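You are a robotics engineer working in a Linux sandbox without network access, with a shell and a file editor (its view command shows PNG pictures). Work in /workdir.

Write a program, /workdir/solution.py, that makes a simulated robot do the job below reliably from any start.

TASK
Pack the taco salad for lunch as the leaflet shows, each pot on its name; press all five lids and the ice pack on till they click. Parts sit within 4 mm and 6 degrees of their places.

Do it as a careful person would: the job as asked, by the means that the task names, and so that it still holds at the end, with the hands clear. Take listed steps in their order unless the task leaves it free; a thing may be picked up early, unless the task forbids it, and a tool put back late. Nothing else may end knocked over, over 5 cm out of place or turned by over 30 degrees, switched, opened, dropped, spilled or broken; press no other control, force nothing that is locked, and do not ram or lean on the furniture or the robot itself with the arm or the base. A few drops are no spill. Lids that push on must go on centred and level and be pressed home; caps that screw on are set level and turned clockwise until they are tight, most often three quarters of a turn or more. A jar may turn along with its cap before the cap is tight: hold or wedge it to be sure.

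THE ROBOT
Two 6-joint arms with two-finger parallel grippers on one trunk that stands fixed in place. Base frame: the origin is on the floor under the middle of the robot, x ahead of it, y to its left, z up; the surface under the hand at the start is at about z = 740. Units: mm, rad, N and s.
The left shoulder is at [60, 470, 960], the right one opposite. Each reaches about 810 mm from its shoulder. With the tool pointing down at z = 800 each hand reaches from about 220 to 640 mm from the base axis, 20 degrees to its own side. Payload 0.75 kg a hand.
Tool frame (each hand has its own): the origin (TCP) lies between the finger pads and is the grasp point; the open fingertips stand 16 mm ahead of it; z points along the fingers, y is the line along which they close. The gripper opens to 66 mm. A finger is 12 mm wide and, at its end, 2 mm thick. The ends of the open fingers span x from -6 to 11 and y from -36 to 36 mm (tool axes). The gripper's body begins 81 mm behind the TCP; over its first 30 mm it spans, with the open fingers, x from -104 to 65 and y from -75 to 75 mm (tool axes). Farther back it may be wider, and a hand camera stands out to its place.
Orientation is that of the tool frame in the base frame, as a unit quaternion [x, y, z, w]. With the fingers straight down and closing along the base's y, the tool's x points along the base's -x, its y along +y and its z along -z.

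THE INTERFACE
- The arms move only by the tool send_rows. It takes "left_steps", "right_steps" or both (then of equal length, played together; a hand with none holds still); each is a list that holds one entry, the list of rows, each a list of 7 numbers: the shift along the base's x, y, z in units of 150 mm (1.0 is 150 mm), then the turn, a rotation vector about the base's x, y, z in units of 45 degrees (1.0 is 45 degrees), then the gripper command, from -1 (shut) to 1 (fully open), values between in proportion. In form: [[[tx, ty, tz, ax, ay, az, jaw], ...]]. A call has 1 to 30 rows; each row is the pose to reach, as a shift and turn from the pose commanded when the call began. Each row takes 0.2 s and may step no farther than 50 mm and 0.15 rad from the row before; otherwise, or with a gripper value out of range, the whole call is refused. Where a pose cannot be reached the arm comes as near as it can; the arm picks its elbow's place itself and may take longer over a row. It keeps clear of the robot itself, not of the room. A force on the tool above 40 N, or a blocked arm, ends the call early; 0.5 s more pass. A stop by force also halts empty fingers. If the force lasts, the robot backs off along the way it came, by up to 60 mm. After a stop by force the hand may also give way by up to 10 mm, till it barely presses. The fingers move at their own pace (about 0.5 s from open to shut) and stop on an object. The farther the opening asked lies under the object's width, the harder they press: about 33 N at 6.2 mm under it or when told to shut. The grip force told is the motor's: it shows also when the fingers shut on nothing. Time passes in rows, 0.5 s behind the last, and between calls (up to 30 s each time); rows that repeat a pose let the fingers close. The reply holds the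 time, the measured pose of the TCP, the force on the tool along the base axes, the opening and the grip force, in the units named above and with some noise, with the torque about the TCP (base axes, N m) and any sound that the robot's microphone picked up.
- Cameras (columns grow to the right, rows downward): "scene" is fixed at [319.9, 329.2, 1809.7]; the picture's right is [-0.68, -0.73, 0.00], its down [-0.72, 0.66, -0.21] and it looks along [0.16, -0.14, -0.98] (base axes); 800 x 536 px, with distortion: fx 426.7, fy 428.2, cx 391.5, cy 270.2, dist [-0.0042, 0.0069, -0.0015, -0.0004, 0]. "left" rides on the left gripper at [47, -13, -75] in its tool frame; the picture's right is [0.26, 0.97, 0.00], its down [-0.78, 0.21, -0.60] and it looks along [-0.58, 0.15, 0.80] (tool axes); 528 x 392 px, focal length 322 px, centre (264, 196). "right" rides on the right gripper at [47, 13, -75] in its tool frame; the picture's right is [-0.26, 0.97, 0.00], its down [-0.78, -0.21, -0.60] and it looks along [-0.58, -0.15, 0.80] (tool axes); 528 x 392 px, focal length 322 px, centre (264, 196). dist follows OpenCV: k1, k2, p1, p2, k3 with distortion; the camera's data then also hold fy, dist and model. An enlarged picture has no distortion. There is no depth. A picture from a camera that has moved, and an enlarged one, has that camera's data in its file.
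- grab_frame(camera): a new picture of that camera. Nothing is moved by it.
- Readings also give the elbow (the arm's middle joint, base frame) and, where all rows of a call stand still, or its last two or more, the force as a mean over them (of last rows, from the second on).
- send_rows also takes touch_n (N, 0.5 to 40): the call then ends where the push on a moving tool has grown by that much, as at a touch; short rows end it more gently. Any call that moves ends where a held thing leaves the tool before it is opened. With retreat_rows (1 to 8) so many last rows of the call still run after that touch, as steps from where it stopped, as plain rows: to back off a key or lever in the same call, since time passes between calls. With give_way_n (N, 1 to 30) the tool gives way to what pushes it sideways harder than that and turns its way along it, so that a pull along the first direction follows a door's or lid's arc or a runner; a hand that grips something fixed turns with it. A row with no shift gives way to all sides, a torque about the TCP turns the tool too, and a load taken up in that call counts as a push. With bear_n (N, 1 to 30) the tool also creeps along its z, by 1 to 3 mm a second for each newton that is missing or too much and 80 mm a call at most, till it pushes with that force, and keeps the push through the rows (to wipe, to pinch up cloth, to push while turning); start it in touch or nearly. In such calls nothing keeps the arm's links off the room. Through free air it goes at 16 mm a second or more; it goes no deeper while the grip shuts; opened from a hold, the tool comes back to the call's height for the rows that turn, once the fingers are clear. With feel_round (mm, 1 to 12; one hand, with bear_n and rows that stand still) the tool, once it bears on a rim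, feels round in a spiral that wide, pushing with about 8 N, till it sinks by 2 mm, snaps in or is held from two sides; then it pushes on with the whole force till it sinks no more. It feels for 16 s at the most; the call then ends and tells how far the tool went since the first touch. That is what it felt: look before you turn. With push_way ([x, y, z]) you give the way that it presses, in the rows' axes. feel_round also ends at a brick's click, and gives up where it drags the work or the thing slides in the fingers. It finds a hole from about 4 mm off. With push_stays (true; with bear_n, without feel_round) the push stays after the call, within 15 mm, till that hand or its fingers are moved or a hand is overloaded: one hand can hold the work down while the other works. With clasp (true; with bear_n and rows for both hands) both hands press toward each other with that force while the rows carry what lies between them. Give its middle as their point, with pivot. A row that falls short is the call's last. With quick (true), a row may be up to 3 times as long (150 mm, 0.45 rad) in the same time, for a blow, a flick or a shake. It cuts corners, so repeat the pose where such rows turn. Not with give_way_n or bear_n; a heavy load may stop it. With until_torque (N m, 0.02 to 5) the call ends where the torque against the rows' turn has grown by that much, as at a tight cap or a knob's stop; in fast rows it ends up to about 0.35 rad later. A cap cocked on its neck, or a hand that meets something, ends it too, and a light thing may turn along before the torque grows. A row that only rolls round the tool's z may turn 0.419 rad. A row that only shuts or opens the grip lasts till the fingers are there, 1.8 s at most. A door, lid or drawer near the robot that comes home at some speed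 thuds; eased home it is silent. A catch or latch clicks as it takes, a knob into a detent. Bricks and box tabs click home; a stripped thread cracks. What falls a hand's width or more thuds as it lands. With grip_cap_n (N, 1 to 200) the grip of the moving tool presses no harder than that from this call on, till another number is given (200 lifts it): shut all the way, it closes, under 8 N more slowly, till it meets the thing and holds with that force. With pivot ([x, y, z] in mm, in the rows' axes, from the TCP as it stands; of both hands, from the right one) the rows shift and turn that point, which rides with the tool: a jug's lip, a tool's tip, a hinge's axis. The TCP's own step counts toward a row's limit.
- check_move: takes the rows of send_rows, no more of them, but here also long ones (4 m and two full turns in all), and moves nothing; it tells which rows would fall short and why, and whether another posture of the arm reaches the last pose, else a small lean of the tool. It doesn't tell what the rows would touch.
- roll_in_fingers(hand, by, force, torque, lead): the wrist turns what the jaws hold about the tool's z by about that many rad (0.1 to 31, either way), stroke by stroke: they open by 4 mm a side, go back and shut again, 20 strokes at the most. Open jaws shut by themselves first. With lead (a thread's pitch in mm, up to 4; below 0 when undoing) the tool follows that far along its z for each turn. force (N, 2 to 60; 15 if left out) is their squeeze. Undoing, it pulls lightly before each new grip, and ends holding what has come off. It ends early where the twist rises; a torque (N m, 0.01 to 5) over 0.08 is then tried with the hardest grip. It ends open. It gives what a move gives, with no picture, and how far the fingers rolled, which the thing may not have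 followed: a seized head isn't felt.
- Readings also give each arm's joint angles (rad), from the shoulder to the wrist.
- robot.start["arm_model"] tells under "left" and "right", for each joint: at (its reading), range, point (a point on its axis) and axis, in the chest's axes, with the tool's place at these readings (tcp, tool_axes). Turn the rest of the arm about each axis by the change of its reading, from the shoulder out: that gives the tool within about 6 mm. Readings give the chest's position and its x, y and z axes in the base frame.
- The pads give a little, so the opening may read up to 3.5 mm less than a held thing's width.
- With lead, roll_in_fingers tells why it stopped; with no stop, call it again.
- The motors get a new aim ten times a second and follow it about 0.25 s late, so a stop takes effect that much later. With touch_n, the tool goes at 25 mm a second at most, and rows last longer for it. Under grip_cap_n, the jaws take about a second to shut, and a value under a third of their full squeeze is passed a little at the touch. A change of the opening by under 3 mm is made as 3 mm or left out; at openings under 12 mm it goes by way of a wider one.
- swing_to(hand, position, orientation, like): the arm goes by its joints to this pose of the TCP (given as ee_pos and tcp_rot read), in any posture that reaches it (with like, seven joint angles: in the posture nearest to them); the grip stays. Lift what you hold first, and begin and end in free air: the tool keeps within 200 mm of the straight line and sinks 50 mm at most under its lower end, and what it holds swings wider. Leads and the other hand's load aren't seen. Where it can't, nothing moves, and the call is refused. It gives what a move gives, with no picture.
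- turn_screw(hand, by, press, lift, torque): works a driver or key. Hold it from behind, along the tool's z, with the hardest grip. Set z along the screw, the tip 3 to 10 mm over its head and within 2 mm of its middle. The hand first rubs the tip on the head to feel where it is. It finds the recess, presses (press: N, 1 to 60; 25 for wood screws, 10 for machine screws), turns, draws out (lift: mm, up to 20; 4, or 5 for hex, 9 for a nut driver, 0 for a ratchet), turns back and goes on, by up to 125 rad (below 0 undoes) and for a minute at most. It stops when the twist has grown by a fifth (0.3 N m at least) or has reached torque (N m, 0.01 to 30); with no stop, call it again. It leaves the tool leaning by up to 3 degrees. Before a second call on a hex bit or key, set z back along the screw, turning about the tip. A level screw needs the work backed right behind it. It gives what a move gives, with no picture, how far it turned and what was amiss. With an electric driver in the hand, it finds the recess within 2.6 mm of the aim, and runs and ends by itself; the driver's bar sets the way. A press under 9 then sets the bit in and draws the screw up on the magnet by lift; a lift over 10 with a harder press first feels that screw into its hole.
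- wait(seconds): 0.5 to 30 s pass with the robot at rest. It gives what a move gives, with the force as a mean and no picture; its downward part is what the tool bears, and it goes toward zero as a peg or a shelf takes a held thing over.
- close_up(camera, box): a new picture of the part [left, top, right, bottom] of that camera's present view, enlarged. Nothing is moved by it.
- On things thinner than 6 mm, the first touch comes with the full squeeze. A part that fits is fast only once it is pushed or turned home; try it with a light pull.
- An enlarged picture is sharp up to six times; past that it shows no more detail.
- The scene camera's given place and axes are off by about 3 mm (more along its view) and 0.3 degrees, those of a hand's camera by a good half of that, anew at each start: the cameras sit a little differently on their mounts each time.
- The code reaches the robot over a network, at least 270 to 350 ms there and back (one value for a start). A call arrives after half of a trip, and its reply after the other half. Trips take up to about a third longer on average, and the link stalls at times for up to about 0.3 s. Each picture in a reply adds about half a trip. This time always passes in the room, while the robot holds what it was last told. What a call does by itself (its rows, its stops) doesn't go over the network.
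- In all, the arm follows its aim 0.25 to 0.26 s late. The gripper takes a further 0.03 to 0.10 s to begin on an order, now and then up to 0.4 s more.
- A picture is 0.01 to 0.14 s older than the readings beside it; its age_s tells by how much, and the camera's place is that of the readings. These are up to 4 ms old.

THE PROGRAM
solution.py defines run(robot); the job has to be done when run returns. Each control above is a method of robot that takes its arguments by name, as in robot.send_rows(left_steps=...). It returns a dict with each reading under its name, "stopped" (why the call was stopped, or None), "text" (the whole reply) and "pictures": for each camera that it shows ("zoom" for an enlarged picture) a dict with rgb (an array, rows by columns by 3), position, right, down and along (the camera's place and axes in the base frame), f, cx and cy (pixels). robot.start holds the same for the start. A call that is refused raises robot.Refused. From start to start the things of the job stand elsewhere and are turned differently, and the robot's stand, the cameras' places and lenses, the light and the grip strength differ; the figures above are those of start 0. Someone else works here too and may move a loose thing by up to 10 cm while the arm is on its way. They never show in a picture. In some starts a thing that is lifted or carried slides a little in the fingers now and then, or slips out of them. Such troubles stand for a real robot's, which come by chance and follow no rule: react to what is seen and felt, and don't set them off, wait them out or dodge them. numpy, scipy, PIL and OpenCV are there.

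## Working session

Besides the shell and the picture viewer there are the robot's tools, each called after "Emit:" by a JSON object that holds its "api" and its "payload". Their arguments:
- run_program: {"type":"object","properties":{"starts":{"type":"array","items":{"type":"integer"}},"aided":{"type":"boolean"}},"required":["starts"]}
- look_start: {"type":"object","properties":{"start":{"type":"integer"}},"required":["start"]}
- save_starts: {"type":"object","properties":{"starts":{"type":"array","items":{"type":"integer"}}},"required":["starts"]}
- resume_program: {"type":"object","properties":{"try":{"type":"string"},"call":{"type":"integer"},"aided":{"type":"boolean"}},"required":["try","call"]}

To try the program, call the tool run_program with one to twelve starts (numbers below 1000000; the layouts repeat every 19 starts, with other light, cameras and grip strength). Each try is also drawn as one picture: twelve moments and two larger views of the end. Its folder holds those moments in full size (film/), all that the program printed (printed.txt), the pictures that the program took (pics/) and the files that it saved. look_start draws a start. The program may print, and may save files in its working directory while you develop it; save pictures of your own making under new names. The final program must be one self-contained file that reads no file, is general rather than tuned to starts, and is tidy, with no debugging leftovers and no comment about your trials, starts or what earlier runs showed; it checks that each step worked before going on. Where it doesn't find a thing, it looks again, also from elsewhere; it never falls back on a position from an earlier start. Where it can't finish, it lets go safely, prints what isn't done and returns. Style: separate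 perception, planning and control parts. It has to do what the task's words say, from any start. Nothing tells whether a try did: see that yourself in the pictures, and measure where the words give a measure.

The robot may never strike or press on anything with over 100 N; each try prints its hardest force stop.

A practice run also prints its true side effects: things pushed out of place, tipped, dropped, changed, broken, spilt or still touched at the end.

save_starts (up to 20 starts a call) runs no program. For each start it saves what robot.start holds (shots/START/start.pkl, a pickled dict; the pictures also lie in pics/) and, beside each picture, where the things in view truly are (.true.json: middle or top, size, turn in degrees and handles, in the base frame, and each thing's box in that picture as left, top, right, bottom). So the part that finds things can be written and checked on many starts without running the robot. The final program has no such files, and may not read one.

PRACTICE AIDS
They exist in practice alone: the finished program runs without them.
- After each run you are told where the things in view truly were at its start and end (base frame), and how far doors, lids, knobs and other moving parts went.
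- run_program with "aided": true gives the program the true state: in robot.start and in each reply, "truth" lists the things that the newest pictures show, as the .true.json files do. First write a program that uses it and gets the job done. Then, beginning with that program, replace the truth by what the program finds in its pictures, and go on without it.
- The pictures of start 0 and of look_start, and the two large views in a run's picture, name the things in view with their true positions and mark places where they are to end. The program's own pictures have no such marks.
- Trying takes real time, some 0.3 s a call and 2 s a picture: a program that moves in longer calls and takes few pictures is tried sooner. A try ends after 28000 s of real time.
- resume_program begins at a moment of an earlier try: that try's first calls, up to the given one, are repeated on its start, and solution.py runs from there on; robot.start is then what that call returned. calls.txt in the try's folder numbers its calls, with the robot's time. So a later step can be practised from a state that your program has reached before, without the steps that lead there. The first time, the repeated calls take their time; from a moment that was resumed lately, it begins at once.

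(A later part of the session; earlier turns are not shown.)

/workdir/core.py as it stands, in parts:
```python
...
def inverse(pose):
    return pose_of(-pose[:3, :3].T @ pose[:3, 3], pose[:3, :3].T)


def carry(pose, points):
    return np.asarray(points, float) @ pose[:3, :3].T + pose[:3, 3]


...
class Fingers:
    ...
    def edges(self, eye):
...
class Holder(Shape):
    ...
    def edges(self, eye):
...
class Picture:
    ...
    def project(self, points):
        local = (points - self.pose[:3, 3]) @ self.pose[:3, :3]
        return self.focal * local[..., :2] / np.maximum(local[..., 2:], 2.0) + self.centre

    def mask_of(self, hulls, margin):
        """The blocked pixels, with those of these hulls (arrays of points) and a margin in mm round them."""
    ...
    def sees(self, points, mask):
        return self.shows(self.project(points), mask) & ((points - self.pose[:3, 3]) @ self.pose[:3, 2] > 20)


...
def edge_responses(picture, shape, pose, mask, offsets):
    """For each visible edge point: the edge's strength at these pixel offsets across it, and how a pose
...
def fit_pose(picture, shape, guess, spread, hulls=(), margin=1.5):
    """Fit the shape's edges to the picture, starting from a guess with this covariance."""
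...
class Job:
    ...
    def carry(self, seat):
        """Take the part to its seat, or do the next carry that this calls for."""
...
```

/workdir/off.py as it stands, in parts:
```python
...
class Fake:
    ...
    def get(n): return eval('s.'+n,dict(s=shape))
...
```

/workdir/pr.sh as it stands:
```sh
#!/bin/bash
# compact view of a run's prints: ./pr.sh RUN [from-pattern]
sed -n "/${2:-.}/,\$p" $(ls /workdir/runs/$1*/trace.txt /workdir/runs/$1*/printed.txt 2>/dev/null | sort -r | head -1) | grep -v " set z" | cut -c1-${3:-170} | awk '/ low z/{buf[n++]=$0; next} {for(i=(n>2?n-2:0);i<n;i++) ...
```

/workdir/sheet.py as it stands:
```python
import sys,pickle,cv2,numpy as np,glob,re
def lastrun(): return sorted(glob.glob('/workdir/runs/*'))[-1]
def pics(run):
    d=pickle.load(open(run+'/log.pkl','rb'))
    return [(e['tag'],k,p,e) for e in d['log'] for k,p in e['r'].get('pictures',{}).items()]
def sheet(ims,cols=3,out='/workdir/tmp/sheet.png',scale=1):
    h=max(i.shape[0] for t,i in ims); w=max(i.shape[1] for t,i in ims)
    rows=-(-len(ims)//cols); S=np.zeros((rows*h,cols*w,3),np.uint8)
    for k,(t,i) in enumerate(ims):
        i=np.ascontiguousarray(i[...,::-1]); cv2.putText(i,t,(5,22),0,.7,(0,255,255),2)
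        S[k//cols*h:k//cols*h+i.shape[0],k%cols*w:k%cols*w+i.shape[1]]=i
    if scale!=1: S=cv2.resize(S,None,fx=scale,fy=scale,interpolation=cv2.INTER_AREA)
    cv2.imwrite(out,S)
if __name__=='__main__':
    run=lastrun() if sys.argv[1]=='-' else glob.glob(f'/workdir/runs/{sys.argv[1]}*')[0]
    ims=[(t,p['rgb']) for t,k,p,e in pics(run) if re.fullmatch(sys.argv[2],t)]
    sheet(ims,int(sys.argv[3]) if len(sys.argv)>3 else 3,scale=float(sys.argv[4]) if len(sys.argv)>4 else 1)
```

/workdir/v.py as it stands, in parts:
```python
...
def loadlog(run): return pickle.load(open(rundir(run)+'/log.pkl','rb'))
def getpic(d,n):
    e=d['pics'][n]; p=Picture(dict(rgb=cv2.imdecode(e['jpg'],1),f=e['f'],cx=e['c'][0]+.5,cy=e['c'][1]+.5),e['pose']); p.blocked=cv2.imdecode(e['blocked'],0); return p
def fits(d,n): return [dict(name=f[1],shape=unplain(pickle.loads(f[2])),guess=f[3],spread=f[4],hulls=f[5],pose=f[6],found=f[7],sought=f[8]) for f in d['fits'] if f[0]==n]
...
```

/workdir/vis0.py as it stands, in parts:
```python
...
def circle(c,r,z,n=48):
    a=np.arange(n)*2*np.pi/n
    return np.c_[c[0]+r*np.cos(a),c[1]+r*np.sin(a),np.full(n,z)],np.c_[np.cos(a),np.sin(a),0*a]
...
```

```bash
cd /workdir; cat src/30_fitting.py; cat v.py; cat tmp/vv.py
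```

```text
# =====================================================================================================
# Perception: pictures, and fitting a part's edges to them
# =====================================================================================================

CHANNELS = {
    'light': lambda r, g, b: (r + g + b) / 3,
    'red': lambda r, g, b: r,
    'blue': lambda r, g, b: b,
    'cool': lambda r, g, b: b - 0.8 * r,
    'clear': lambda r, g, b: b - 0.6 * r,
    'orange': lambda r, g, b: 400 * (r - g) / (r + g + 20),
    'teal': lambda r, g, b: g - r,
    'plastic': lambda r, g, b: np.dstack([b - 0.8 * r, -0.5 * r]),      # an edge may show in either layer
}


class Picture:
    """An undistorted picture with its camera's pose, and the hulls that are known to block its view."""

    def __init__(self, shot, pose=None):
        self.rgb = np.asarray(shot['rgb'])
        if pose is None:
            pose = pose_of(shot['position'], orthonormal(np.transpose([shot['right'], shot['down'], shot['along']])))
        self.pose = self.told = pose
        self.carrier = self.mount = None
        self.rough = False          # whether it is good for finding things alone, not for refining their poses
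        self.focal = shot['f']
        self.centre = np.array([shot['cx'], shot['cy']]) - 0.5
        self.blocked = np.zeros(self.rgb.shape[:2], np.uint8)
        self._channels = {}

    def fix_to(self, carrier):
        """Note the frame on which the camera rides, so that the picture can follow corrections to it."""
        self.carrier, self.mount = carrier, inverse(carrier.pose) @ self.pose
        return self

    def channel(self, name):
        if name not in self._channels:
            smooth = cv2.GaussianBlur(self.rgb.astype(np.float32), (0, 0), 0.7)
            self._channels[name] = CHANNELS[name](*cv2.split(smooth))
        return self._channels[name]

    def project(self, points):
        local = (points - self.pose[:3, 3]) @ self.pose[:3, :3]
        return self.focal * local[..., :2] / np.maximum(local[..., 2:], 2.0) + self.centre

    def mask_of(self, hulls, margin):
        """The blocked pixels, with those of these hulls (arrays of points) and a margin in mm round them."""
        mask = self.blocked.copy()
        for hull in hulls:
            depth = (hull - self.pose[:3, 3]) @ self.pose[:3, 2]
            if depth.max() > 10:
                polygon = cv2.convexHull(np.clip(self.project(hull), -2e4, 2e4).astype(np.int32))
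                cv2.fillConvexPoly(mask, polygon, 1)
                cv2.polylines(mask, [polygon], True, 1, int(2 * margin * self.focal / depth.max()) + 3)
        return mask

    def shows(self, pixels, mask):
        height, width = mask.shape
        inside = np.all((pixels > 2) & (pixels < [width - 3, height - 3]), axis=-1)
        columns, rows = np.moveaxis(np.where(inside[..., None], pixels, 0).astype(int), -1, 0)
        return inside & (mask[rows, columns] == 0)

    def sees(self, points, mask):
        return self.shows(self.project(points), mask) & ((points - self.pose[:3, 3]) @ self.pose[:3, 2] > 20)


def sample(image, pixels):
    pixels = pixels.astype(np.float32)
    return cv2.remap(image, pixels[..., 0], pixels[..., 1], cv2.INTER_LINEAR, borderMode=cv2.BORDER_REPLICATE)


@dataclass
class Fit:
    """A pose found in a picture, how firmly the edges hold it and which way they still pull it, and how
    many of the edge points sought were found."""
    pose: np.ndarray
    information: np.ndarray = field(default_factory=lambda: np.zeros((6, 6)))
    pull: np.ndarray = field(default_factory=lambda: np.zeros(6))
    found: int = 0
    sought: int = 0

    @property
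    def support(self):
        return self.found / max(self.sought, 1)

    @property
    def merit(self):
        return self.found - (self.sought - self.found) / 2

    def evidence(self, expected):
        return self.pull + self.information @ step_between(expected, self.pose)

    def surprise(self, expected, spread):
        """The squared number of standard deviations between this and a pose expected with that covariance."""
        weighted = np.linalg.solve(np.eye(6) + self.information @ spread, self.evidence(expected))
        left = step_between(expected, self.pose) - spread @ weighted
        return weighted @ spread @ weighted + left @ self.information @ left


def edge_responses(picture, shape, pose, mask, offsets):
    """For each visible edge point: the edge's strength at these pixel offsets across it, and how a pose
    step moves it across."""
    eye = carry(inverse(pose), picture.pose[:3, 3])
    responses, slopes = [np.zeros((0, len(offsets)))], [np.zeros((0, 6))]
    for edges in shape.edges(eye):
        points = carry(pose, edges.points)
        seen = picture.sees(points, mask)
        if not seen.any():
            continue
        points = points[seen]
        pixels = picture.project(points)
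        gain = np.stack([picture.project(points + 0.1 * axis) - pixels for axis in (X, Y, Z)], -1) * 10
        along = unit(np.einsum('nij,nj->ni', gain, edges.along[seen] @ pose[:3, :3].T))
        across = along[:, ::-1] * [1, -1]
        outward = np.einsum('ni,nij,nj->n', across, gain, edges.outward[seen] @ pose[:3, :3].T)
        across *= np.where(outward < 0, -1, 1)[:, None]
        slope = np.einsum('ni,nij->nj', across, gain)
        line = pixels[:, None] + offsets[:, None] * across[:, None]
        image = picture.channel(edges.channel)

        def level(shift):
            shifted = line + np.reshape(shift, (-1, 1, 1)) * across[:, None]
            return sum(sample(image, shifted + k * along[:, None]) for k in (-2, -1, 0, 1, 2)) / 5

        if edges.width:
            gap = edges.width * np.linalg.norm(slope, axis=1) / 2 + 1.5
            sides = level(gap), level(-gap)
            response = level(0.0) - 0.7 * np.maximum(*sides) - 0.3 * np.minimum(*sides)
        else:
            response = level(1.0) - level(-1.0)
        response = np.atleast_3d(response * edges.sign if edges.sign else np.abs(response)).max(-1)
        responses.append(np.where(picture.shows(line, mask), response / edges.contrast, 0))
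        slopes.append(np.c_[slope, np.cross(points - pose[:3, 3], slope)])
    return np.vstack(responses), np.vstack(slopes)


def search_step(response, slopes, offsets, start, spread):
    """The pose step that puts most edge points on edges, by a narrowing random search."""
    random = np.random.default_rng(0)
    merit = np.clip(response, 0, None)
    merit = merit / (merit + 1)
    stiffness = np.linalg.inv(spread)
    rows = np.arange(len(merit))
    steps = np.vstack([np.zeros(6), start + random.normal(size=(1500, 6)) @ np.linalg.cholesky(spread).T])
    for slack in (5, 3, 2, 1, 0):
        wide = maximum_filter1d(merit, 2 * slack + 1) + maximum_filter1d(merit, slack | 1)
        wide[:, [0, -1]] = 0
        columns = np.clip(np.rint(steps @ slopes.T - offsets[0]), 0, len(offsets) - 1).astype(int)
        score = wide[rows, columns].mean(1) - 0.004 * np.sum((steps - start) @ stiffness * (steps - start), 1)
        best = steps[np.argsort(-score)[:25]]
        near = np.linalg.inv(slopes.T @ slopes / len(slopes) / (0.4 * slack + 0.2) ** 2 + 4 * stiffness)
        steps = np.vstack([best, np.repeat(best, 30, 0) + random.normal(size=(750, 6)) @ np.linalg.cholesky(near).T])
    return best[0]


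def fit_pose(picture, shape, guess, spread, hulls=(), margin=1.5):
    """Fit the shape's edges to the picture, starting from a guess with this covariance."""
    mask = picture.mask_of(hulls, margin)
    pose = guess
    for reach in (36, 12):
        offsets = np.arange(-reach, reach + 1.0)
        response, slopes = edge_responses(picture, shape, pose, mask, offsets)
        if len(slopes) < 8:
            return Fit(guess)
        pose = nudged(pose, search_step(response, slopes, offsets, step_between(pose, guess), spread))
    stiffness = np.linalg.inv(spread)
    offsets = np.arange(-3.5, 3.6, 0.5)
    for tolerance in (1.5, 1.0, 0.7):
        response, slopes = edge_responses(picture, shape, pose, mask, offsets)
        if len(slopes) < 8:
            return Fit(guess)
        peaks = 1 + np.argmax((response * np.exp(-(offsets / (3 * tolerance)) ** 2))[:, 1:-1], 1)
        before, peak, after = (response[np.arange(len(peaks)), peaks + k] for k in (-1, 0, 1))
        shifts = offsets[peaks] + 0.5 * np.clip((before - after) / np.minimum(2 * (before + after) - 4 * peak, -1e-6), -1, 1)
        strength = np.where(peak > 0.5, np.minimum(peak, 1.5) / 1.5, 0)
        home, step = step_between(pose, guess), np.zeros(6)
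        for _ in range(6):
            misses = shifts - slopes @ step
            weights = strength / (1 + (misses / tolerance) ** 2) ** 2
            information = slopes.T @ (slopes * weights[:, None])
            step = np.linalg.solve(information + stiffness, slopes.T @ (weights * shifts) + stiffness @ home)
        pose = nudged(pose, step)
    return Fit(pose, information, slopes.T @ (weights * shifts) - information @ step,
               int(np.sum((np.abs(misses) < 1.2) & (peak > 0.7))), len(misses))
"view logged hand pictures with fit overlays: ./r v.py RUN n1 n2 ... [cols=3] [k=1]"
from off import *
import core
def unplain(p):
    if p[0]=='Group': return Group([(unplain(s),q) for s,q in p[1]],[(unplain(s),q) for s,q in p[2]])
    s=object.__new__(getattr(core,p[0])); s.__dict__.update(p[1]); return s
def loadlog(run): return pickle.load(open(rundir(run)+'/log.pkl','rb'))
def getpic(d,n):
    e=d['pics'][n]; p=Picture(dict(rgb=cv2.imdecode(e['jpg'],1),f=e['f'],cx=e['c'][0]+.5,cy=e['c'][1]+.5),e['pose']); p.blocked=cv2.imdecode(e['blocked'],0); return p
def fits(d,n): return [dict(name=f[1],shape=unplain(pickle.loads(f[2])),guess=f[3],spread=f[4],hulls=f[5],pose=f[6],found=f[7],sought=f[8]) for f in d['fits'] if f[0]==n]
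def loadscan(path):
    e=pickle.load(open(path,'rb')); p=Picture(dict(rgb=cv2.imdecode(e['png'],1),f=e['f'],cx=e['c'][0]+.5,cy=e['c'][1]+.5),e['pose']); p.blocked=cv2.imdecode(e['blocked'],0); return p
if __name__=='__main__':
    o=dict(a.split('=') for a in sys.argv[2:] if '=' in a); d=loadlog(sys.argv[1]); ims=[]
    for n in [int(a) for a in sys.argv[2:] if '=' not in a]:
        p=getpic(d,n); F=fits(d,n); last={f['name']:f for f in sorted(F,key=lambda f:f['found']/max(f['sought'],1))}
        ims.append((str(n),draw(p,[] if o.get('raw') else [(f['shape'],f[o.get('w','pose')]) for f in last.values()],float(o.get('k',1)),mask=not o.get('raw'))))
    sheet(ims,int(o.get('cols',3)))
"views from several runs: ./r tmp/vv.py 019_27:809 ... "
from v import *
o=dict(a.split('=') for a in sys.argv[1:] if '=' in a); ims=[]; cache={}
for a in sys.argv[1:]:
    if '=' in a: continue
    run,n=a.split(':'); n=int(n); d=cache.get(run) or cache.setdefault(run,loadlog(run))
    p=getpic(d,n); F=fits(d,n); last={f['name']:f for f in sorted(F,key=lambda f:f['found']/max(f['sought'],1))}
    ims.append((a,draw(p,[] if o.get('raw') else [(f['shape'],f[o.get('w','pose')]) for f in last.values()],float(o.get('k',1)),mask=not o.get('raw'))))
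sheet(ims,int(o.get('cols',3)))
```

```bash
cd /workdir; grep -h "tub lid(held)" runs/020_start{38,39,46,47,56}/trace.txt runs/021_start{57,58,66}/trace.txt runs/026_start{76,77,94}/trace.txt | cut -c1-150 | head -90; ./pr.sh 020_start46 "carry tub lid" 170 | head -80
```

```text
   #592 see tub lid(held) True *41/59 41/59 26/38 [ 0.2  0.3 -1.3 -0.4  0.1 -0.1] -> [655.6 -72.3 762.9 y98 t0.4]
   #597 see tub lid(held) True *41/59 41/59 32/46 [ 0.2  0.5 -1.1 -0.2 -0.4 -0.1] -> [466.7 -57.8 759.8 y150 t0.6]
   #627 see tub lid(held) True *87/107 88/107 89/107 [ 1.6 -0.5  0.8  0.1  0.3  0.1] -> [468.8 -58.7 770.4 y150 t0.6]
   #632 see tub lid(held) True *88/107 92/107 92/107 [ 1.  -0.1  0.   0.   0.3  0.2] -> [524.3 164.4 835.7 y159 t0.3]
   #642 see tub lid(held) True *87/107 88/107 88/107 [ 0.4  0.1 -0.1  0.2  0.4  0.1] -> [524.5 162.7 822.2 y159 t0.2]
   #688 see tub lid(held) True 41/64 41/58 *44/59 [-5.2  1.6  2.9  0.9  1.6  1.6] -> [668.0 -104.8 765.3 y95 t1.9]
   #693 see tub lid(held) True *34/59 42/62 26/51 [ 0.1  0.7 -0.6 -0.2 -0.5 -0. ] -> [485.5 -99.0 761.3 y150 t0.5]
   #723 see tub lid(held) True *114/138 113/139 112/138 [ 1.  -0.7 -0.2 -0.2  0.2 -0.2] -> [488.7 -94.7 776.9 y148 t0.8]
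   #728 see tub lid(held) True *99/138 100/139 100/139 [ 0.6  0.3 -0.4 -0.   0.  -0.1] -> [450.6 130.3 834.6 y-178 t0.5]
   #737 see tub lid(held) True *105/139 105/139 105/139 [ 0.5  0.3 -0.3  0.  -0.  -0.1] -> [453.5 128.3 822.1 y-178 t0.3]
   #588 see tub lid(held) True *118/137 118/137 118/137 [ 0.4  0.6  2.3 -0.   0.  -0.1] -> [625.4 -163.3 765.0 y88 t0.5]
   #594 see tub lid(held) True 112/139 *111/139 111/139 [ 0.  -0.2 -2.3  0.1  2.4  0. ] -> [397.8 59.3 832.3 y5 t2.5]
   #602 see tub lid(held) True *109/140 108/140 108/140 [ 0.2 -0.2 -0.4 -0.   0.4 -0. ] -> [398.0 59.1 829.6 y5 t0.5]
   #604 see tub lid(held) True *104/139 104/139 104/139 [ 0.1 -0.1  0.   0.1 -0.1  0. ] -> [396.1 59.2 838.7 y6 t0.6]
   #612 see tub lid(held) True *111/140 110/140 110/140 [ 0.  -0.2 -0.3 -0.1  0.4  0. ] -> [398.5 59.6 829.6 y5 t0.6]
   #614 see tub lid(held) True *111/139 108/139 108/139 [ 0.  -0.1 -0.1 -0.   0.2  0. ] -> [396.6 59.2 838.5 y5 t0.7]
   #622 see tub lid(held) True *107/139 107/139 108/139 [ 0.  -0.1  0.1  0.  -0.1 -0. ] -> [399.3 58.8 829.4 y5 t0.2]
   #624 see tub lid(held) True *111/139 111/139 111/139 [ 0.  -0.1  0.1  0.1 -0.1  0. ] -> [398.4 57.3 843.6 y5 t0.2]
   #631 see tub lid(held) True *108/140 107/139 108/139 [ 0.  -0.  -0.1  0.1  0.2  0. ] -> [396.5 59.8 829.5 y5 t0.4]
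   #633 see tub lid(held) True *107/140 107/140 107/139 [ 0.   0.   0.1  0.1 -0.   0. ] -> [396.4 61.2 836.4 y5 t0.3]
   #641 see tub lid(held) True *107/139 108/139 108/139 [-0.  -0.1  0.   0.1  0.1  0. ] -> [398.9 60.9 829.2 y5 t0.2]
   #643 see tub lid(held) True *112/139 112/139 112/139 [ 0.  -0.   0.1  0.1 -0.   0. ] -> [398.8 61.8 839.2 y5 t0.1]
   #651 see tub lid(held) True *111/141 112/142 112/142 [-0.1  0.1 -0.8  0.3  0.5  0.2] -> [397.8 58.8 830.0 y6 t0.6]
   #653 see tub lid(held) True *113/141 112/142 113/142 [-0.1  0.2 -0.6  0.3  0.3  0.1] -> [396.9 58.6 837.7 y6 t0.4]
   #661 see tub lid(held) True *112/142 113/142 113/142 [-0.1  0.2 -1.   0.2  0.9  0.2] -> [397.1 61.2 829.9 y5 t1.0]
   #663 see tub lid(held) True *114/142 111/142 111/142 [-0.1  0.1 -0.8  0.3  0.8  0.2] -> [396.2 60.6 838.5 y5 t0.9]
   #670 see tub lid(held) True *114/142 111/142 111/142 [-0.1  0.2 -0.6  0.3  0.5  0.1] -> [398.5 57.3 829.8 y5 t0.4]
   #676 see tub lid(held) True *124/142 124/142 124/142 [-0.2 -0.2 -0.3 -0.2  0.3  0.1] -> [620.4 -164.2 751.0 y89 t0.6]
   #729 see tub lid(held) True *56/77 55/76 56/76 [ 0.4 -0.2 -0.6  0.1  0.5  0.5] -> [626.1 -163.8 769.2 y89 t0.8]
   #735 see tub lid(held) True *51/74 51/74 46/75 [ 0.4  0.4 -0.4 -0.1  0.8 -0. ] -> [393.3 64.5 834.2 y-173 t0.5]
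   #745 see tub lid(held) True *50/72 50/72 49/72 [ 1.3  0.4  1.  -0.1 -0.3 -0. ] -> [391.7 65.0 821.1 y-173 t0.3]
   #533 see tub lid(held) True *50/70 51/71 51/71 [ 0.4 -0.  -0.5 -0.   0.5  0.6] -> [557.8 -157.0 762.3 y100 t0.8]
   #538 see tub lid(held) True *47/72 47/70 44/69 [ 0.4  0.6 -0.3  0.   0.6 -0. ] -> [343.6 178.6 832.9 y-177 t0.4]
   #548 see tub lid(held) True *46/69 46/69 42/70 [ 1.3  0.2  0.9 -0.5 -0.2 -0.1] -> [344.8 182.5 822.6 y-177 t0.2]
   #701 see tub lid(held) True *36/57 36/57 36/57 [-0.8  0.7 -0.1  0.1  0.4  0.8] -> [657.6 -110.5 764.1 y92 t0.3]
   #706 see tub lid(held) True *41/58 42/59 42/59 [ 0.3  1.1 -1.  -0.  -0.4 -0. ] -> [460.1 -74.5 760.2 y135 t0.3]
   #735 see tub lid(held) True *95/107 96/107 97/107 [ 1.2 -0.6 -0.  -0.1 -0.  -0.1] -> [462.3 -75.5 774.9 y135 t0.5]
   #740 see tub lid(held) True *101/107 101/107 101/107 [ 0.4 -0.4 -0.1  0.1  0.1  0. ] -> [533.3 159.1 835.0 y105 t0.2]
   #749 see tub lid(held) True *105/107 [ 0.1 -0.1 -0.   0.3  0.1  0.1] -> [533.9 158.2 822.8 y104 t0.2]
   #643 see tub lid(held) True 47/64 41/61 *49/60 [-6.4  1.   2.6  0.6  1.5  1.8] -> [652.3 -72.7 766.2 y99 t1.7]
   #648 see tub lid(held) False 32/60 33/60 35/53  -> [469.9 -56.4 760.8 y150 t0.3]
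   #675 see tub lid(held) True *103/110 104/111 104/111 [ 0.9 -0.  -0.  -0.1 -0.1  0.1] -> [466.9 -51.8 769.7 y147 t0.4]
   #680 see tub lid(held) True *92/111 92/111 92/111 [ 0.5  0.2 -0.1 -0.1  0.2  0.1] -> [536.1 185.9 835.2 y-177 t0.5]
   #690 see tub lid(held) True *95/111 95/111 95/111 [ 0.1  0.2 -0.1 -0.   0.3  0.1] -> [536.9 186.4 822.7 y-177 t0.2]
   #655 see tub lid(held) True *41/62 40/63 39/63 [ 1.2  0.4 -0.5 -0.3  0.2 -0.2] -> [673.0 -105.3 760.4 y93 t0.4]
   #660 see tub lid(held) True *43/63 43/63 43/63 [ 0.5  0.8 -0.7 -0.4 -0.3 -0.1] -> [467.4 -52.4 761.3 y135 t0.5]
   #687 see tub lid(held) True *86/104 87/105 87/105 [ 1.  -0.2 -0.3  0.1 -0.2 -0.2] -> [472.7 -53.5 775.7 y135 t0.2]
   #692 see tub lid(held) True *80/104 80/105 80/105 [ 0.4  0.2 -0.  -0.   0.2  0.1] -> [528.2 189.3 834.7 y-180 t0.1]
   #702 see tub lid(held) True *84/104 84/105 84/105 [-0.1  0.1 -0.1 -0.1  0.4  0. ] -> [529.4 190.0 821.7 y-179 t0.2]
   #542 see tub lid(held) True *50/70 52/70 52/69 [ 0.4 -0.2 -0.1 -0.1  0.5  0.4] -> [558.7 -157.1 760.5 y100 t1.0]
   #547 see tub lid(held) True *46/70 46/70 48/71 [ 0.4  0.5 -0.4 -0.1  0.7 -0. ] -> [355.2 184.8 837.4 y-175 t0.3]
   #559 see tub lid(held) True *46/69 46/69 46/69 [ 1.2  0.1  0.8 -0.5  0.1 -0.1] -> [355.4 185.2 822.4 y-175 t0.1]
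   #603 see tub lid(held) True *36/53 35/53 35/53 [ 0.7  0.9 -0.6 -0.2  0.1  0.2] -> [654.2 -69.1 764.1 y98 t0.5]
   #608 see tub lid(held) True *40/56 42/59 44/61 [ 0.1  1.1 -0.7 -0.1 -0.2  0.1] -> [463.4 -55.5 757.6 y150 t0.6]
   #634 see tub lid(held) True *93/103 92/102 94/102 [ 1.3 -0.2 -0.6 -0.  -0.1 -0.1] -> [468.4 -55.1 768.6 y150 t0.4]
   #639 see tub lid(held) True *72/103 72/103 69/102 [ 0.6  0.1 -0.1 -0.   0.2  0.1] -> [530.6 180.2 835.1 y171 t0.3]
   #648 see tub lid(held) True *67/103 67/103 67/103 [ 0.3  0.2 -0.2  0.2  0.6  0.1] -> [531.3 179.7 822.4 y171 t0.4]
   #628 see tub lid(held) True *37/58 22/45 25/41 [ 1.   0.2 -1.2 -0.4  0.6 -0.5] -> [672.8 -104.9 762.4 y93 t1.1]
   #633 see tub lid(held) True *36/54 22/63 36/51 [ 0.4  0.8 -0.8 -0.2 -0.5 -0.1] -> [468.6 -52.9 760.4 y135 t0.5]
   #662 see tub lid(held) True *94/107 96/107 96/105 [ 1.1 -0.5 -0.2 -0.   0.2  0.2] -> [474.2 -51.8 772.9 y135 t0.2]
   #667 see tub lid(held) True *82/107 80/107 79/106 [ 0.4  0.1 -0.  -0.1  0.2  0.1] -> [528.4 189.4 836.0 y-180 t0.2]
   #677 see tub lid(held) True *86/107 86/107 85/106 [ 0.2  0.2 -0.  -0.1  0.2  0.1] -> [530.3 189.9 822.1 y-180 t0.3]
   #683 see tub lid(held) True *33/55 36/55 36/55 [-0.4  0.4  0.9  0.1  0.5  0.7] -> [656.2 -110.4 765.9 y92 t0.2]
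   #688 see tub lid(held) True *40/56 40/56 40/56 [ 0.6  1.  -0.3 -0.2 -0.4  0. ] -> [458.9 -73.2 760.8 y135 t0.3]
   #717 see tub lid(held) True *80/106 80/106 78/106 [ 0.4  0.1 -0.3 -0.3 -0.1  0.2] -> [462.0 -72.5 773.1 y135 t0.4]
   #722 see tub lid(held) True *101/107 101/107 101/107 [ 0.4 -0.4 -0.2  0.   0.1  0.1] -> [539.8 155.5 837.3 y104 t0.1]
   #731 see tub lid(held) True *102/108 101/108 100/108 [ 0.1 -0.1  0.1  0.2 -0.   0.1] -> [540.2 155.5 823.0 y104 t0.2]
STEP #571 t 1201 carry tub lid
 PLAN tub lid [622.9 -163.2 740.4 y89 t0.0] right cost 6.2 lean 30 pt (-35, 0, 17) head 89 stop False cpu 0.0
   #573 see tub True *192/253 191/253 [-0.  -0.8 -1.  -0.2 -0.  -0.3] -> [398.0 58.5 739.6 y-174 t0.0]
   #575 see tub True *100/124 100/125 [-0.5 -0.1 -0.4  0.2 -0.1 -0.4] -> [397.6 58.3 739.6 y-175 t0.0]
   #578 see tub lid True *216/217 [ 0.1  1.5  1.4  0.3 -0.4 -0. ] -> [623.1 -163.2 740.5 y89 t0.0]
   #581 see tub lid True *140/155 140/155 [ 0.2  1.4  0.1  0.2 -0.2  0. ] -> [623.2 -163.1 740.5 y89 t0.0]
  #584 r low z 775.1 err [ 1.1  0.4  4.1  0.1 -0.3  0.1] F [-7.5 -3.7  1. ]
  #585 r low z 771.1 err [-0.4 -0.2  0.  -0.1 -0.2  0.1] F [-0.3  0.1  0.9]
  #586 r shut -> 52.5
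   #588 see tub lid(held) True *118/137 118/137 118/137 [ 0.4  0.6  2.3 -0.   0.  -0.1] -> [625.4 -163.3 765.0 y88 t0.5]
   #594 see tub lid(held) True 112/139 *111/139 111/139 [ 0.  -0.2 -2.3  0.1  2.4  0. ] -> [397.8 59.3 832.3 y5 t2.5]
   #594 see tub None 0/0  -> [397.5 58.6 739.5 y-175 t0.0]
  #599 r low z 861.2 err [-0.9  0.4  1.8  0.2  0.2 -0.2] F [-1.9 -3.1 -0.6]
  #600 r low z 861.2 err [-0.   0.6  3.7  0.2 -0.3  0. ] F [-0.3 -1.5  2.4]
  #601 r push 6 off [ 0.3  0.2 11.3  0.5 -0.3  0.1] F [  3.1   8.1  10.8]
   #602 see tub lid(held) True *109/140 108/140 108/140 [ 0.2 -0.2 -0.4 -0.   0.4 -0. ] -> [398.0 59.1 829.6 y5 t0.5]
  #602 MISFIT insert tub lid side 0.7 height 8.7 turn 0.5
   #604 see tub lid(held) True *104/139 104/139 104/139 [ 0.1 -0.1  0.   0.1 -0.1  0. ] -> [396.1 59.2 838.7 y6 t0.6]
   #604 see tub None 0/0  -> [397.5 58.6 739.5 y-175 t0.0]
  #609 r low z 860.9 err [ 0.6  0.9  1.1  0.2  0.1 -0. ] F [ 0.6  4.8  3.4]
  #610 r low z 860.9 err [ 0.6  1.2  3.6  0.2 -0.3 -0. ] F [-0.8 -2.4  1.7]
  #611 r push 6 off [ 0.8  0.7 11.   0.5 -0.5  0.1] F [  2.7   7.8  11.5]
   #612 see tub lid(held) True *111/140 110/140 110/140 [ 0.  -0.2 -0.3 -0.1  0.4  0. ] -> [398.5 59.6 829.6 y5 t0.6]
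  #612 MISFIT insert tub lid side 1.4 height 9.0 turn 0.6
   #614 see tub lid(held) True *111/139 108/139 108/139 [ 0.  -0.1 -0.1 -0.   0.2  0. ] -> [396.6 59.2 838.5 y5 t0.7]
   #614 see tub None 0/0  -> [397.5 58.6 739.5 y-175 t0.0]
  #619 r low z 861.4 err [ 0.3  0.1  2.6  0.1  0.   0.1] F [-1.4 -4.3  1. ]
  #620 r low z 861.4 err [ 0.   0.4  3.8  0.2  0.  -0.2] F [-2.  -6.5 -0.4]
  #621 r push 6 off [ 0.   0.2 11.2  0.2  0.  -0.2] F [ 0.4  1.9  7.4]
   #622 see tub lid(held) True *107/139 107/139 108/139 [ 0.  -0.1  0.1  0.  -0.1 -0. ] -> [399.3 58.8 829.4 y5 t0.2]
  #622 MISFIT insert tub lid side 1.9 height 8.3 turn 0.3
   #624 see tub lid(held) True *111/139 111/139 111/139 [ 0.  -0.1  0.1  0.1 -0.1  0. ] -> [398.4 57.3 843.6 y5 t0.2]
   #624 see tub None 0/0  -> [397.5 58.6 739.5 y-175 t0.0]
  #628 r low z 861.0 err [ 0.4  1.1  1.8  0.4  0.   0. ] F [ 0.5  2.6  1.6]
  #629 r low z 861.0 err [ 0.5  1.3  3.7  0.3 -0.3  0. ] F [-0.9 -2.7  1.1]
  #630 r push 6 off [ 0.7  1.1 11.1  0.3 -0.2 -0.1] F [ 0.2  0.9  9.2]
   #631 see tub lid(held) True *108/140 107/139 108/139 [ 0.  -0.  -0.1  0.1  0.2  0. ] -> [396.5 59.8 829.5 y5 t0.4]
  #631 MISFIT insert tub lid side 1.6 height 8.7 turn 0.4
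   #633 see tub lid(held) True *107/140 107/140 107/139 [ 0.   0.   0.1  0.1 -0.   0. ] -> [396.4 61.2 836.4 y5 t0.3]
   #633 see tub None 0/0  -> [397.5 58.6 739.5 y-175 t0.0]
  #638 r low z 860.6 err [ 0.2  0.5 -0.8  0.1 -0.3 -0.1] F [ 2.3  7.3  3.3]
  #639 r low z 860.9 err [ 0.1  0.9  3.8  0.2 -0.3  0. ] F [-2.4 -7.1  0.1]
  #640 r push 6 off [ 0.3  0.8 10.9  0.  -0.2 -0.2] F [-2.4 -3.2  9.7]
   #641 see tub lid(held) True *107/139 108/139 108/139 [-0.  -0.1  0.   0.1  0.1  0. ] -> [398.9 60.9 829.2 y5 t0.2]
  #641 MISFIT insert tub lid side 2.7 height 8.2 turn 0.2
   #643 see tub lid(held) True *112/139 112/139 112/139 [ 0.  -0.   0.1  0.1 -0.   0. ] -> [398.8 61.8 839.2 y5 t0.1]
   #643 see tub None 0/0  -> [397.5 58.6 739.5 y-175 t0.0]
  #648 r low z 861.4 err [ 0.2  0.3  1.6 -0.   0.  -0.1] F [-0.9 -3.8  0.8]
  #649 r low z 861.3 err [ 0.6  1.6  3.8  0.2 -0.3  0.1] F [-1.2 -1.7  3. ]
  #650 r push 6 off [ 1.   1.4 11.5  0.4 -0.4  0.2] F [  1.    4.1  11.6]
   #651 see tub lid(held) True *111/141 112/142 112/142 [-0.1  0.1 -0.8  0.3  0.5  0.2] -> [397.8 58.8 830.0 y6 t0.6]
  #651 MISFIT insert tub lid side 0.3 height 9.4 turn 0.6
   #653 see tub lid(held) True *113/141 112/142 113/142 [-0.1  0.2 -0.6  0.3  0.3  0.1] -> [396.9 58.6 837.7 y6 t0.4]
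   #653 see tub None 0/0  -> [397.5 58.6 739.5 y-175 t0.0]
  #658 r low z 861.1 err [-1.   0.6  2.4  0.3 -0.2  0. ] F [ 1.   3.1  2.9]
  #659 r low z 861.1 err [-0.   1.5  3.7  0.6 -0.3  0.2] F [ 0.9  3.9  2.9]
  #660 r push 6 off [ 0.1  0.8 11.1  0.6 -0.8 -0.2] F [  3.2   7.8  10. ]
   #661 see tub lid(held) True *112/142 113/142 113/142 [-0.1  0.2 -1.   0.2  0.9  0.2] -> [397.1 61.2 829.9 y5 t1.0]
  #661 MISFIT insert tub lid side 2.6 height 9.7 turn 1.0
   #663 see tub lid(held) True *114/142 111/142 111/142 [-0.1  0.1 -0.8  0.3  0.8  0.2] -> [396.2 60.6 838.5 y5 t0.9]
   #663 see tub None 0/0  -> [397.5 58.6 739.5 y-175 t0.0]
  #668 r low z 861.4 err [-0.3  0.4  3.3  0.3 -0.3 -0.2] F [-1.1 -3.1  0. ]
  #669 r push 6 off [-0.1  0.3 11.4  0.3 -0.3 -0.2] F [ 0.2  1.9  8.9]
   #670 see tub lid(held) True *114/142 111/142 111/142 [-0.1  0.2 -0.6  0.3  0.5  0.1] -> [398.5 57.3 829.8 y5 t0.4]
  #670 MISFIT insert tub lid side 1.6 height 9.1 turn 0.5
Trouble: the tub lid does not go into its seat
STEP #671 t 1390 take_stock
   #676 see tub lid(held) True *124/142 124/142 124/142 [-0.2 -0.2 -0.3 -0.2  0.3  0.1] -> [620.4 -164.2 751.0 y89 t0.6]
  #678 r low z 772.9 err [ 2.1 -0.4  0.9  0.1 -0.4  0.2] F [-6.3 -1.3  0.4]
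  #679 r low z 772.5 err [ 4.1  0.   4.3  0.1 -0.5 -0.1] F [ 1.5  0.   3.3]
  #680 r push 6 off [ 4.1 -0.   4.3  0.3 -0.6 -0.1] F [ 3.  -0.2  9.2]
   #693 see tub lid True 356/370  -> [627.6 -162.9 741.0 y89 t0.0]
   #693 see holder True 429/515 429/515  -> [399.6 57.8 773.1 y6 t0.1]
   #693 see ice pack False 4/84 28/84 28/84  -> [373.8 -302.2 744.6 y93 t0.4]
   #693 see grey board True 68/110 68/110  -> [410.2 -220.0 740.0 y93 t0.0]
   #693 see wooden board False 43/90 47/90  -> [367.6 298.4 740.0 y90 t0.0]
   #693 find ice pack False 22/84 22/84 37/84 37/84 40/84 40/84 42/71 42/71
   #693 find wooden board False 
   #699 see ice pack None 0/0  -> [373.8 -302.2 744.6 y93 t0.4]
   #699 see wooden board False 39/76 37/74  -> [367.6 298.4 740.0 y90 t0.0]
```

```bash
cd /workdir; cat off.py | head -80; grep -h "slipped" runs/02[0-6]_*/trace.txt runs/019_*/printed.txt | sort | uniq -c
```

```text
"offline use of core.py on logged pictures"
import pickle,glob,re,json,time,sys
from core import *
from sheet import sheet
np.set_printoptions(suppress=True,linewidth=200,precision=2,sign=' ')
class Fake:
    def __init__(s,start): s.start=start
def rundir(run): return (glob.glob(f'/workdir/runs/{run}') or glob.glob(f'/workdir/runs/{run[:3]}_start{run[4:]}') or glob.glob(f'/workdir/runs/{run}*'))[0]
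def loadrun(run):
    d=pickle.load(open(rundir(run)+'/log.pkl','rb')); rb=Fake(d['start'])
    return d,{h:Arm(rb,h) for h in('left','right')}
def shots(d,pat):
    return [(e['tag'],k,p,e['state']) for e in d['log'] for k,p in e['r'].get('pictures',{}).items() if re.fullmatch(pat,e['tag'])]
def handpic(arm,shot,state):
    arm.take(state); pic=Picture(shot,arm.pose@arm.mount)
    pic.blocked=pic.mask_of([carry(arm.pose,h) for h in finger_hulls(arm.opening)],1.0); return pic
def truths(layout): return json.load(open(f'/workdir/shots/{layout}/pics/000_scene.true.json'))['things']
def tpose(t): return flat_pose([*t['centre'][:2],t['foot_top_z'][0]],t['yaw']*DEG)
def truth(layout,name): return [tpose(t) for t in truths(layout) if t['name']==name]
def draw(pic,items,k=1.5,mask=True):
    im=cv2.resize(pic.rgb,None,fx=k,fy=k,interpolation=cv2.INTER_CUBIC)
    if mask:
        cs,_=cv2.findContours(cv2.resize(pic.blocked,None,fx=k,fy=k,interpolation=cv2.INTER_NEAREST),cv2.RETR_LIST,cv2.CHAIN_APPROX_NONE); cv2.drawContours(im,cs,-1,(0,255,0),1)
    for shape,pose in items:
        for e in shape.edges(carry(inverse(pose),pic.pose[:3,3])):
            for u in pic.project(carry(pose,e.points)):
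                u=((u+.5)*k-.5).round().astype(int)
                if 0<=u[0]<im.shape[1]-1 and 0<=u[1]<im.shape[0]-1: im[u[1]:u[1]+2,u[0]:u[0]+2]=(255,0,255)
    return im
def fmt(step): return np.r_[step[:3],step[3:]/DEG]
from scipy.optimize import least_squares
def tune(shape,names,views,rounds=3,common=None):
    """views: [pic,pose,spread,hulls]; names: attr or attr[i]. common: spread of a step shared by all views"""
    def get(n): return eval('s.'+n,dict(s=shape))
    def put(n,v):
        if '[' in n: a,i=n[:-1].split('['); t=list(getattr(shape,a)); t[int(i)]=v; setattr(shape,a,tuple(t))
        else: setattr(shape,n,v)
    for rd in range(rounds):
        H=np.eye(len(names))*.3; g=np.zeros(len(names)); rs=[]
        for pic,T,S,hulls in views:
            f=fit_pose(pic,shape,T,S,hulls)
            if f.support<.5 or f.sought<25: continue
            mask=pic.mask_of(hulls,1.5); offs=np.arange(-3,3.1,.25); resp,sl=edge_responses(pic,shape,f.pose,mask,offs)
            k=resp.argmax(1); r=offs[k]; w=(resp.max(1)>.7)/(1+(r/1.)**2)**2; rs.append(abs(r[w>0]))
            eye=carry(inverse(f.pose),pic.pose[:3,3]); pts=lambda:np.vstack([e.points for e in shape.edges(eye)])
            P0=pts(); W=carry(f.pose,P0); seen=pic.shows(pic.project(W),mask)&((W-pic.pose[:3,3])@pic.pose[:3,2]>20); J=[]
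            for n in names:
                v=get(n); put(n,v+1e-5); P1=pts(); put(n,v)
                J.append((((P1-P0)/1e-5@f.pose[:3,:3].T)[seen]*sl[:,:3]).sum(1) if P1.shape==P0.shape else 0*r)
            J=np.array(J).T; K=np.linalg.inv(S); A=sl.T@(sl*w[:,None])+K; B=J.T@(sl*w[:,None]); gp=sl.T@(w*r)+K@step_between(f.pose,T)
            H+=J.T@(J*w[:,None])-B@np.linalg.solve(A,B.T); g+=J.T@(w*r)-B@np.linalg.solve(A,gp)
        dx=np.linalg.solve(H,g)
        for n,e in zip(names,dx): put(n,get(n)+e)
        print({n:round(float(get(n)),2) for n in names},len(rs),'mean px',np.concatenate(rs).mean().round(3))
    print('sd',np.sqrt(np.diag(np.linalg.inv(H))))
      3 The beans pot has slipped out of the fingers.
      3 The cheese pot has slipped out of the fingers.
      2 The holder has slipped out of the fingers.
      2 The ice pack has slipped out of the fingers.
      2 The mince pot has slipped out of the fingers.
      4 The tomato pot has slipped out of the fingers.
```

```bash
cd /workdir; cat src/50_control.py | sed -n 95,291p
```

```text
        self.mishaps = []
        self.clicks = 0
        self.parked = False
        self.take(start)
        self.command = self.hand.reading

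    def take(self, reply):
        def value(name):
            return reply[f'{self.side}_{name}']

        reading = pose_of(value('ee_pos'), Rotation.from_quat(value('tcp_rot')).as_matrix())
        solved = self.chain.solve(reading)
        read = np.array(value('joint angles'))[JOINTS]
        self.hand.take(solved if solved is not None and np.abs(solved - read).max() < 0.02 else read, reading)
        self.opening = value('gripper_width')
        self.force = np.array(reply.get(f'{self.side}_mean force', value('force')))
        self.listen(reply)

    def listen(self, reply):
        self.clicks += any(sound in reply['text'] for sound in ('snap', 'click'))

    @property
    def pose(self):
        return self.hand.pose

    @property
    def joints(self):
        return self.hand.joints

    @property
    def holding(self):
        """Whether the fingers stand as wide as what they were set on."""
        return self.grip is not None and -4.5 < self.opening - self.grip.handle.width < 3

    @contextmanager
    def working_at(self, pose):
        """If the work fails, the pose is noted, so that another way is preferred next time."""
        try:
            yield
        except Trouble:
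            self.mishaps.append(pose)
            raise

    def joints_for(self, pose, rounds=3):
        """The joint readings at which the hand truly has this pose, or None."""
        joints = self.chain.solve(pose)
        if joints is None:
            joints = self.chain.solve(pose_of(0.85 * pose[:3, 3] + 0.15 * self.chain.shoulder, pose[:3, :3]))
        for _ in range(rounds):
            if joints is not None:
                joints = self.chain.solve(nudged(pose, -self.hand.error(joints)))
        return joints

    def strain(self, pose, rounds=1):
        """How awkward the pose is for this arm; infinite if it is out of reach."""
        joints = self.joints_for(pose, rounds)
        if not self.chain.comfortable(joints):
            return np.inf
        if pose[0, 3] < STAND_FRONT + 150:
            points = carry(self.chain.forward(joints), OPEN_HAND)
            if np.any((points[:, 0] < STAND_FRONT) & (points[:, 2] < STAND_TOP)):
                return np.inf
        beyond = np.array([(0.8 - joints[2]) / 0.25, (0.5 - joints[4]) / 0.2, (abs(joints[5]) - 2.2) / 0.25])
        return np.sum(np.maximum(beyond, 0) ** 2) + (joints[5] / 2.5) ** 2

    def within_reach(self, pose):
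        """The pose, drawn toward the shoulder or pushed away from it as little as it takes to reach it,
        and turned about the vertical if that is not enough."""
        inward = unit((self.chain.shoulder - pose[:3, 3]) * [1, 1, 0])
        for swivel, shift in itertools.product((0, 0.3, -0.3, 0.7, -0.7), sorted(np.arange(-120, 160, 4), key=abs)):
            shifted = nudged(pose, np.r_[shift * inward, swivel * Z])
            if self.strain(shifted, 3) < np.inf:
                return shifted
        raise Trouble(f'the {self.side} arm cannot take that pose')

    def underside(self, pose):
        """The height of the lowest point of the hand and its load at this pose."""
        load = self.load.shape.hulls(pose @ self.load.local) if self.load else []
        return np.vstack([carry(pose, hand_points(self.opening)), *load])[:, 2].min()

    def grab_frame(self):
        reply = self.robot.grab_frame(camera=self.side)
        self.listen(reply)
        return reply['pictures'][self.side]

    def command_for(self, joints, directions):
        return nudged(self.chain.forward(joints + self.chain.lead(joints, directions)), self.trim)

    def play(self, commands, **options):
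        """Send these commanded poses as rows, splitting steps that are too long for one."""
        poses, last = [], self.command
        for pose in commands:
            step = step_between(last, pose)
            count = int(max(np.linalg.norm(step[:3]) / 48, np.linalg.norm(step[3:]) / 0.145)) + 1
            poses += [nudged(last, step * (k + 1) / count) for k in range(count)]
            last = pose
        jaw = float(np.clip(2 * self.jaw / FULL_OPENING - 1, -1, 1))
        self.parked = False
        for batch in np.array_split(poses, len(poses) // 25 + 1):
            steps = [step_between(self.command, pose) / np.repeat([150, 45 * DEG], 3) for pose in batch]
            reply = self.robot.send_rows(**{f'{self.side}_steps': [[[*map(float, step), jaw] for step in steps]]}, **options)
            self.take(reply)
            self.command = batch[-1]
            if reply['stopped'] or 'out of reach' in reply['text']:
                self.command = self.hand.reading if 'the measured one' in reply['text'] else self.command_for(self.joints, 0)
                self.trim_gain = 0.7
                raise Trouble(f'the {self.side} arm stopped: {reply["stopped"] or "out of reach"}')

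    def follow(self, path, free=True):
        """Move the joints along this path, leading each by its friction, and leave them at rest.
        A move through free air also corrects the trim."""
        anchor, commands, directions = self.joints, [], np.zeros(6)
        for joints in path:
            moving = np.abs(joints - anchor) > 0.5 * ENCODER_STEP
            directions = np.where(moving, np.sign(joints - anchor), directions)
            anchor = np.where(moving, joints, anchor)
            commands.append(self.command_for(joints, directions))
        self.play(commands + [commands[-1]] * 2 + [self.command_for(path[-1], 0.3 * directions)] * 2)
        if free:
            self.trim += self.trim_gain * step_between(self.hand.reading, self.chain.forward(path[-1]))
            self.trim_gain = max(0.6 * self.trim_gain, 0.1)

    def path_to(self, poses):
        path = [self.joints_for(pose) for pose in poses]
        if any(joints is None or np.any(np.clip(joints, *self.chain.limits.T) != joints) or joints[2] < 0.25 for joints in path):
            raise Trouble(f'the {self.side} arm cannot reach that far')
        return path

    def line(self, goal, pace=15.0, free=True):
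        """Move straight to the goal, by about `pace` mm a row."""
        start = self.pose
        step = step_between(start, goal)
        count = int(max(np.linalg.norm(step[:3]), 200 * np.linalg.norm(step[3:])) / pace) + 1
        self.follow(self.path_to([nudged(start, step * (k + 1) / count) for k in range(count)]), free)

    def travel(self, goal):
        """Swing round the shoulder to the goal, no lower than the straight way there."""
        start, first, last = self.pose, self.joints, self.path_to([goal])[0]
        length = max(np.linalg.norm(goal[:3, 3] - start[:3, 3]) / 28, np.abs(last - first).max() / 0.1)
        path = []
        for share in (1 - np.cos(np.linspace(0, np.pi, int(1.3 * length) + 3)[1:-1])) / 2:
            joints = first + share * (last - first)
            height = (1 - share) * self.underside(start) + share * self.underside(goal)
            for _ in range(2):
                sag = height - self.underside(nudged(self.chain.forward(joints), self.hand.error(joints)))
                joints[1] += max(sag, 0) / self.chain.jacobian(joints)[2, 1]
            path.append(joints)
        self.follow(path + [last])

    def settle(self, goal, tolerance=0.8, point=FINGER_END, tries=4):
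        """Go to the goal and correct till this point of the hand is within the tolerance (mm) sideways."""
        for _ in range(tries):
            miss = carry(goal, point) - carry(self.pose, point)
            turned = np.linalg.norm(step_between(self.pose, goal)[3:])
            if np.linalg.norm(miss * [1, 1, 0.5]) < tolerance and turned < tolerance * 0.8 * DEG:
                break
            self.line(goal, pace=10)

    def lower(self, goal, stride=5.0, way=Z):
        """Go down toward the goal in short moves till something stops the hand; return the height left.
        A stall without a force on the hand may be mere friction, and is tried again."""
        left, stalls = self.pose[2, 3] - goal[2, 3], 0
        while left > 1 and stalls < 3:
            aim = left - left / np.ceil(left / stride)
            self.line(raised(goal, aim, way), pace=4, free=False)
            before, left = left, self.pose[2, 3] - goal[2, 3]
            if before - left < 0.4 * (before - aim):
                self.push(raised(goal, left, way), 6 + 2 * stalls)
                before, left = left, self.pose[2, 3] - goal[2, 3]
                if before - left < 0.8:
                    stalls += 3 if self.force[2] > 5 else 1
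        return left

    def push(self, over, force):
        """Press straight down with this force, while the hand keeps its place over that pose."""
        joints = self.path_to([raised(over, self.pose[2, 3] - over[2, 3])])[0]
        jacobian = self.chain.jacobian(joints)
        sinking = np.linalg.solve(jacobian, np.r_[-Z, 0, 0, 0])
        torques = jacobian.T @ np.r_[-force * Z, np.cross(over[:3, :3] @ FINGER_END, -force * Z)]
        self.play([self.command_for(joints + torques / JOINT_STIFFNESS, np.clip(sinking / 0.0005, -1, 1))] * 4)

    def set_jaw(self, opening, squeeze=200):
        if opening != self.jaw:
            self.jaw = opening
            self.play([self.command] * 4, grip_cap_n=squeeze)

    def park_pose(self):
        return pose_of(self.chain.shoulder + [215, 30 * np.sign(self.chain.shoulder[1]), 70], hand_rotation(0, 0))

    def park(self):
        """Swing out to the arm's own side, clear of the table. This also makes the command known again."""
        pose, like = self.park_pose(), np.zeros(7)
        like[JOINTS] = self.chain.solve(pose)
        self.take(self.robot.swing_to(hand=self.side, position=pose[:3, 3].tolist(), like=like.tolist(),
                                      orientation=Rotation.from_matrix(pose[:3, :3]).as_quat().tolist()))
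        self.command, self.parked = pose, True
        self.trim, self.trim_gain = np.zeros(6), 0.3
```

```bash
cd /workdir; cat > tmp/pts.py <<'E'
"found / missed edge points: ./r tmp/pts.py RUN:n ... [name=tub lid] [which=0] [k=2] [crop=l,t,r,b]"
from v import *
o=dict(a.split('=') for a in sys.argv[1:] if '=' in a); ims=[]; cache={}; k=float(o.get('k',1.5))
for a in sys.argv[1:]:
    if '=' in a: continue
    run,n=a.split(':'); n=int(n); d=cache.get(run) or cache.setdefault(run,loadlog(run))
    p=getpic(d,n); F=[f for f in fits(d,n) if f['name'].startswith(o.get('name','tub lid'))]; f=F[int(o.get('which',0))]
    shape=eval(o['shape']) if 'shape' in o else f['shape']
    pose=fit_pose(p,shape,f['guess'],f['spread'],f['hulls']).pose if o.get('refit') else f[o.get('w','pose')]
    mask=p.mask_of(f['hulls'],1.5); offs=np.arange(-1,1.1,.5)
    resp,_=edge_responses(p,shape,pose,mask,offs)
    P=carry(pose,np.vstack([e.points for e in shape.edges(carry(inverse(pose),p.pose[:3,3]))])); P=P[p.sees(P,mask)]
    g=float(o.get('gamma',1)); im=cv2.resize((255*(p.rgb/255)**g).astype(np.uint8),None,fx=k,fy=k,interpolation=cv2.INTER_CUBIC)
    for u,r in zip(p.project(P),resp.max(1)):
        u=((u+.5)*k-.5).round().astype(int); cv2.circle(im,tuple(map(int,u)),2,(0,255,0) if r>.7 else (0,0,255),-1)
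    if 'crop' in o: l,t,r,b=[int(float(x)*k) for x in o['crop'].split(',')]; im=im[t:b,l:r]
    ims.append((f"{a} {(resp.max(1)>.7).sum()}/{len(resp)}",im))
sheet(ims,int(o.get('cols',2)))
E
./r tmp/pts.py 026_start85:559 026_start85:564 026_start85:705 020_start47:538 021_start57:648 020_start38:592 026_start77:633 026_start94:683 crop=0,0,528,200 k=1.5
```

```text
(no output)
```

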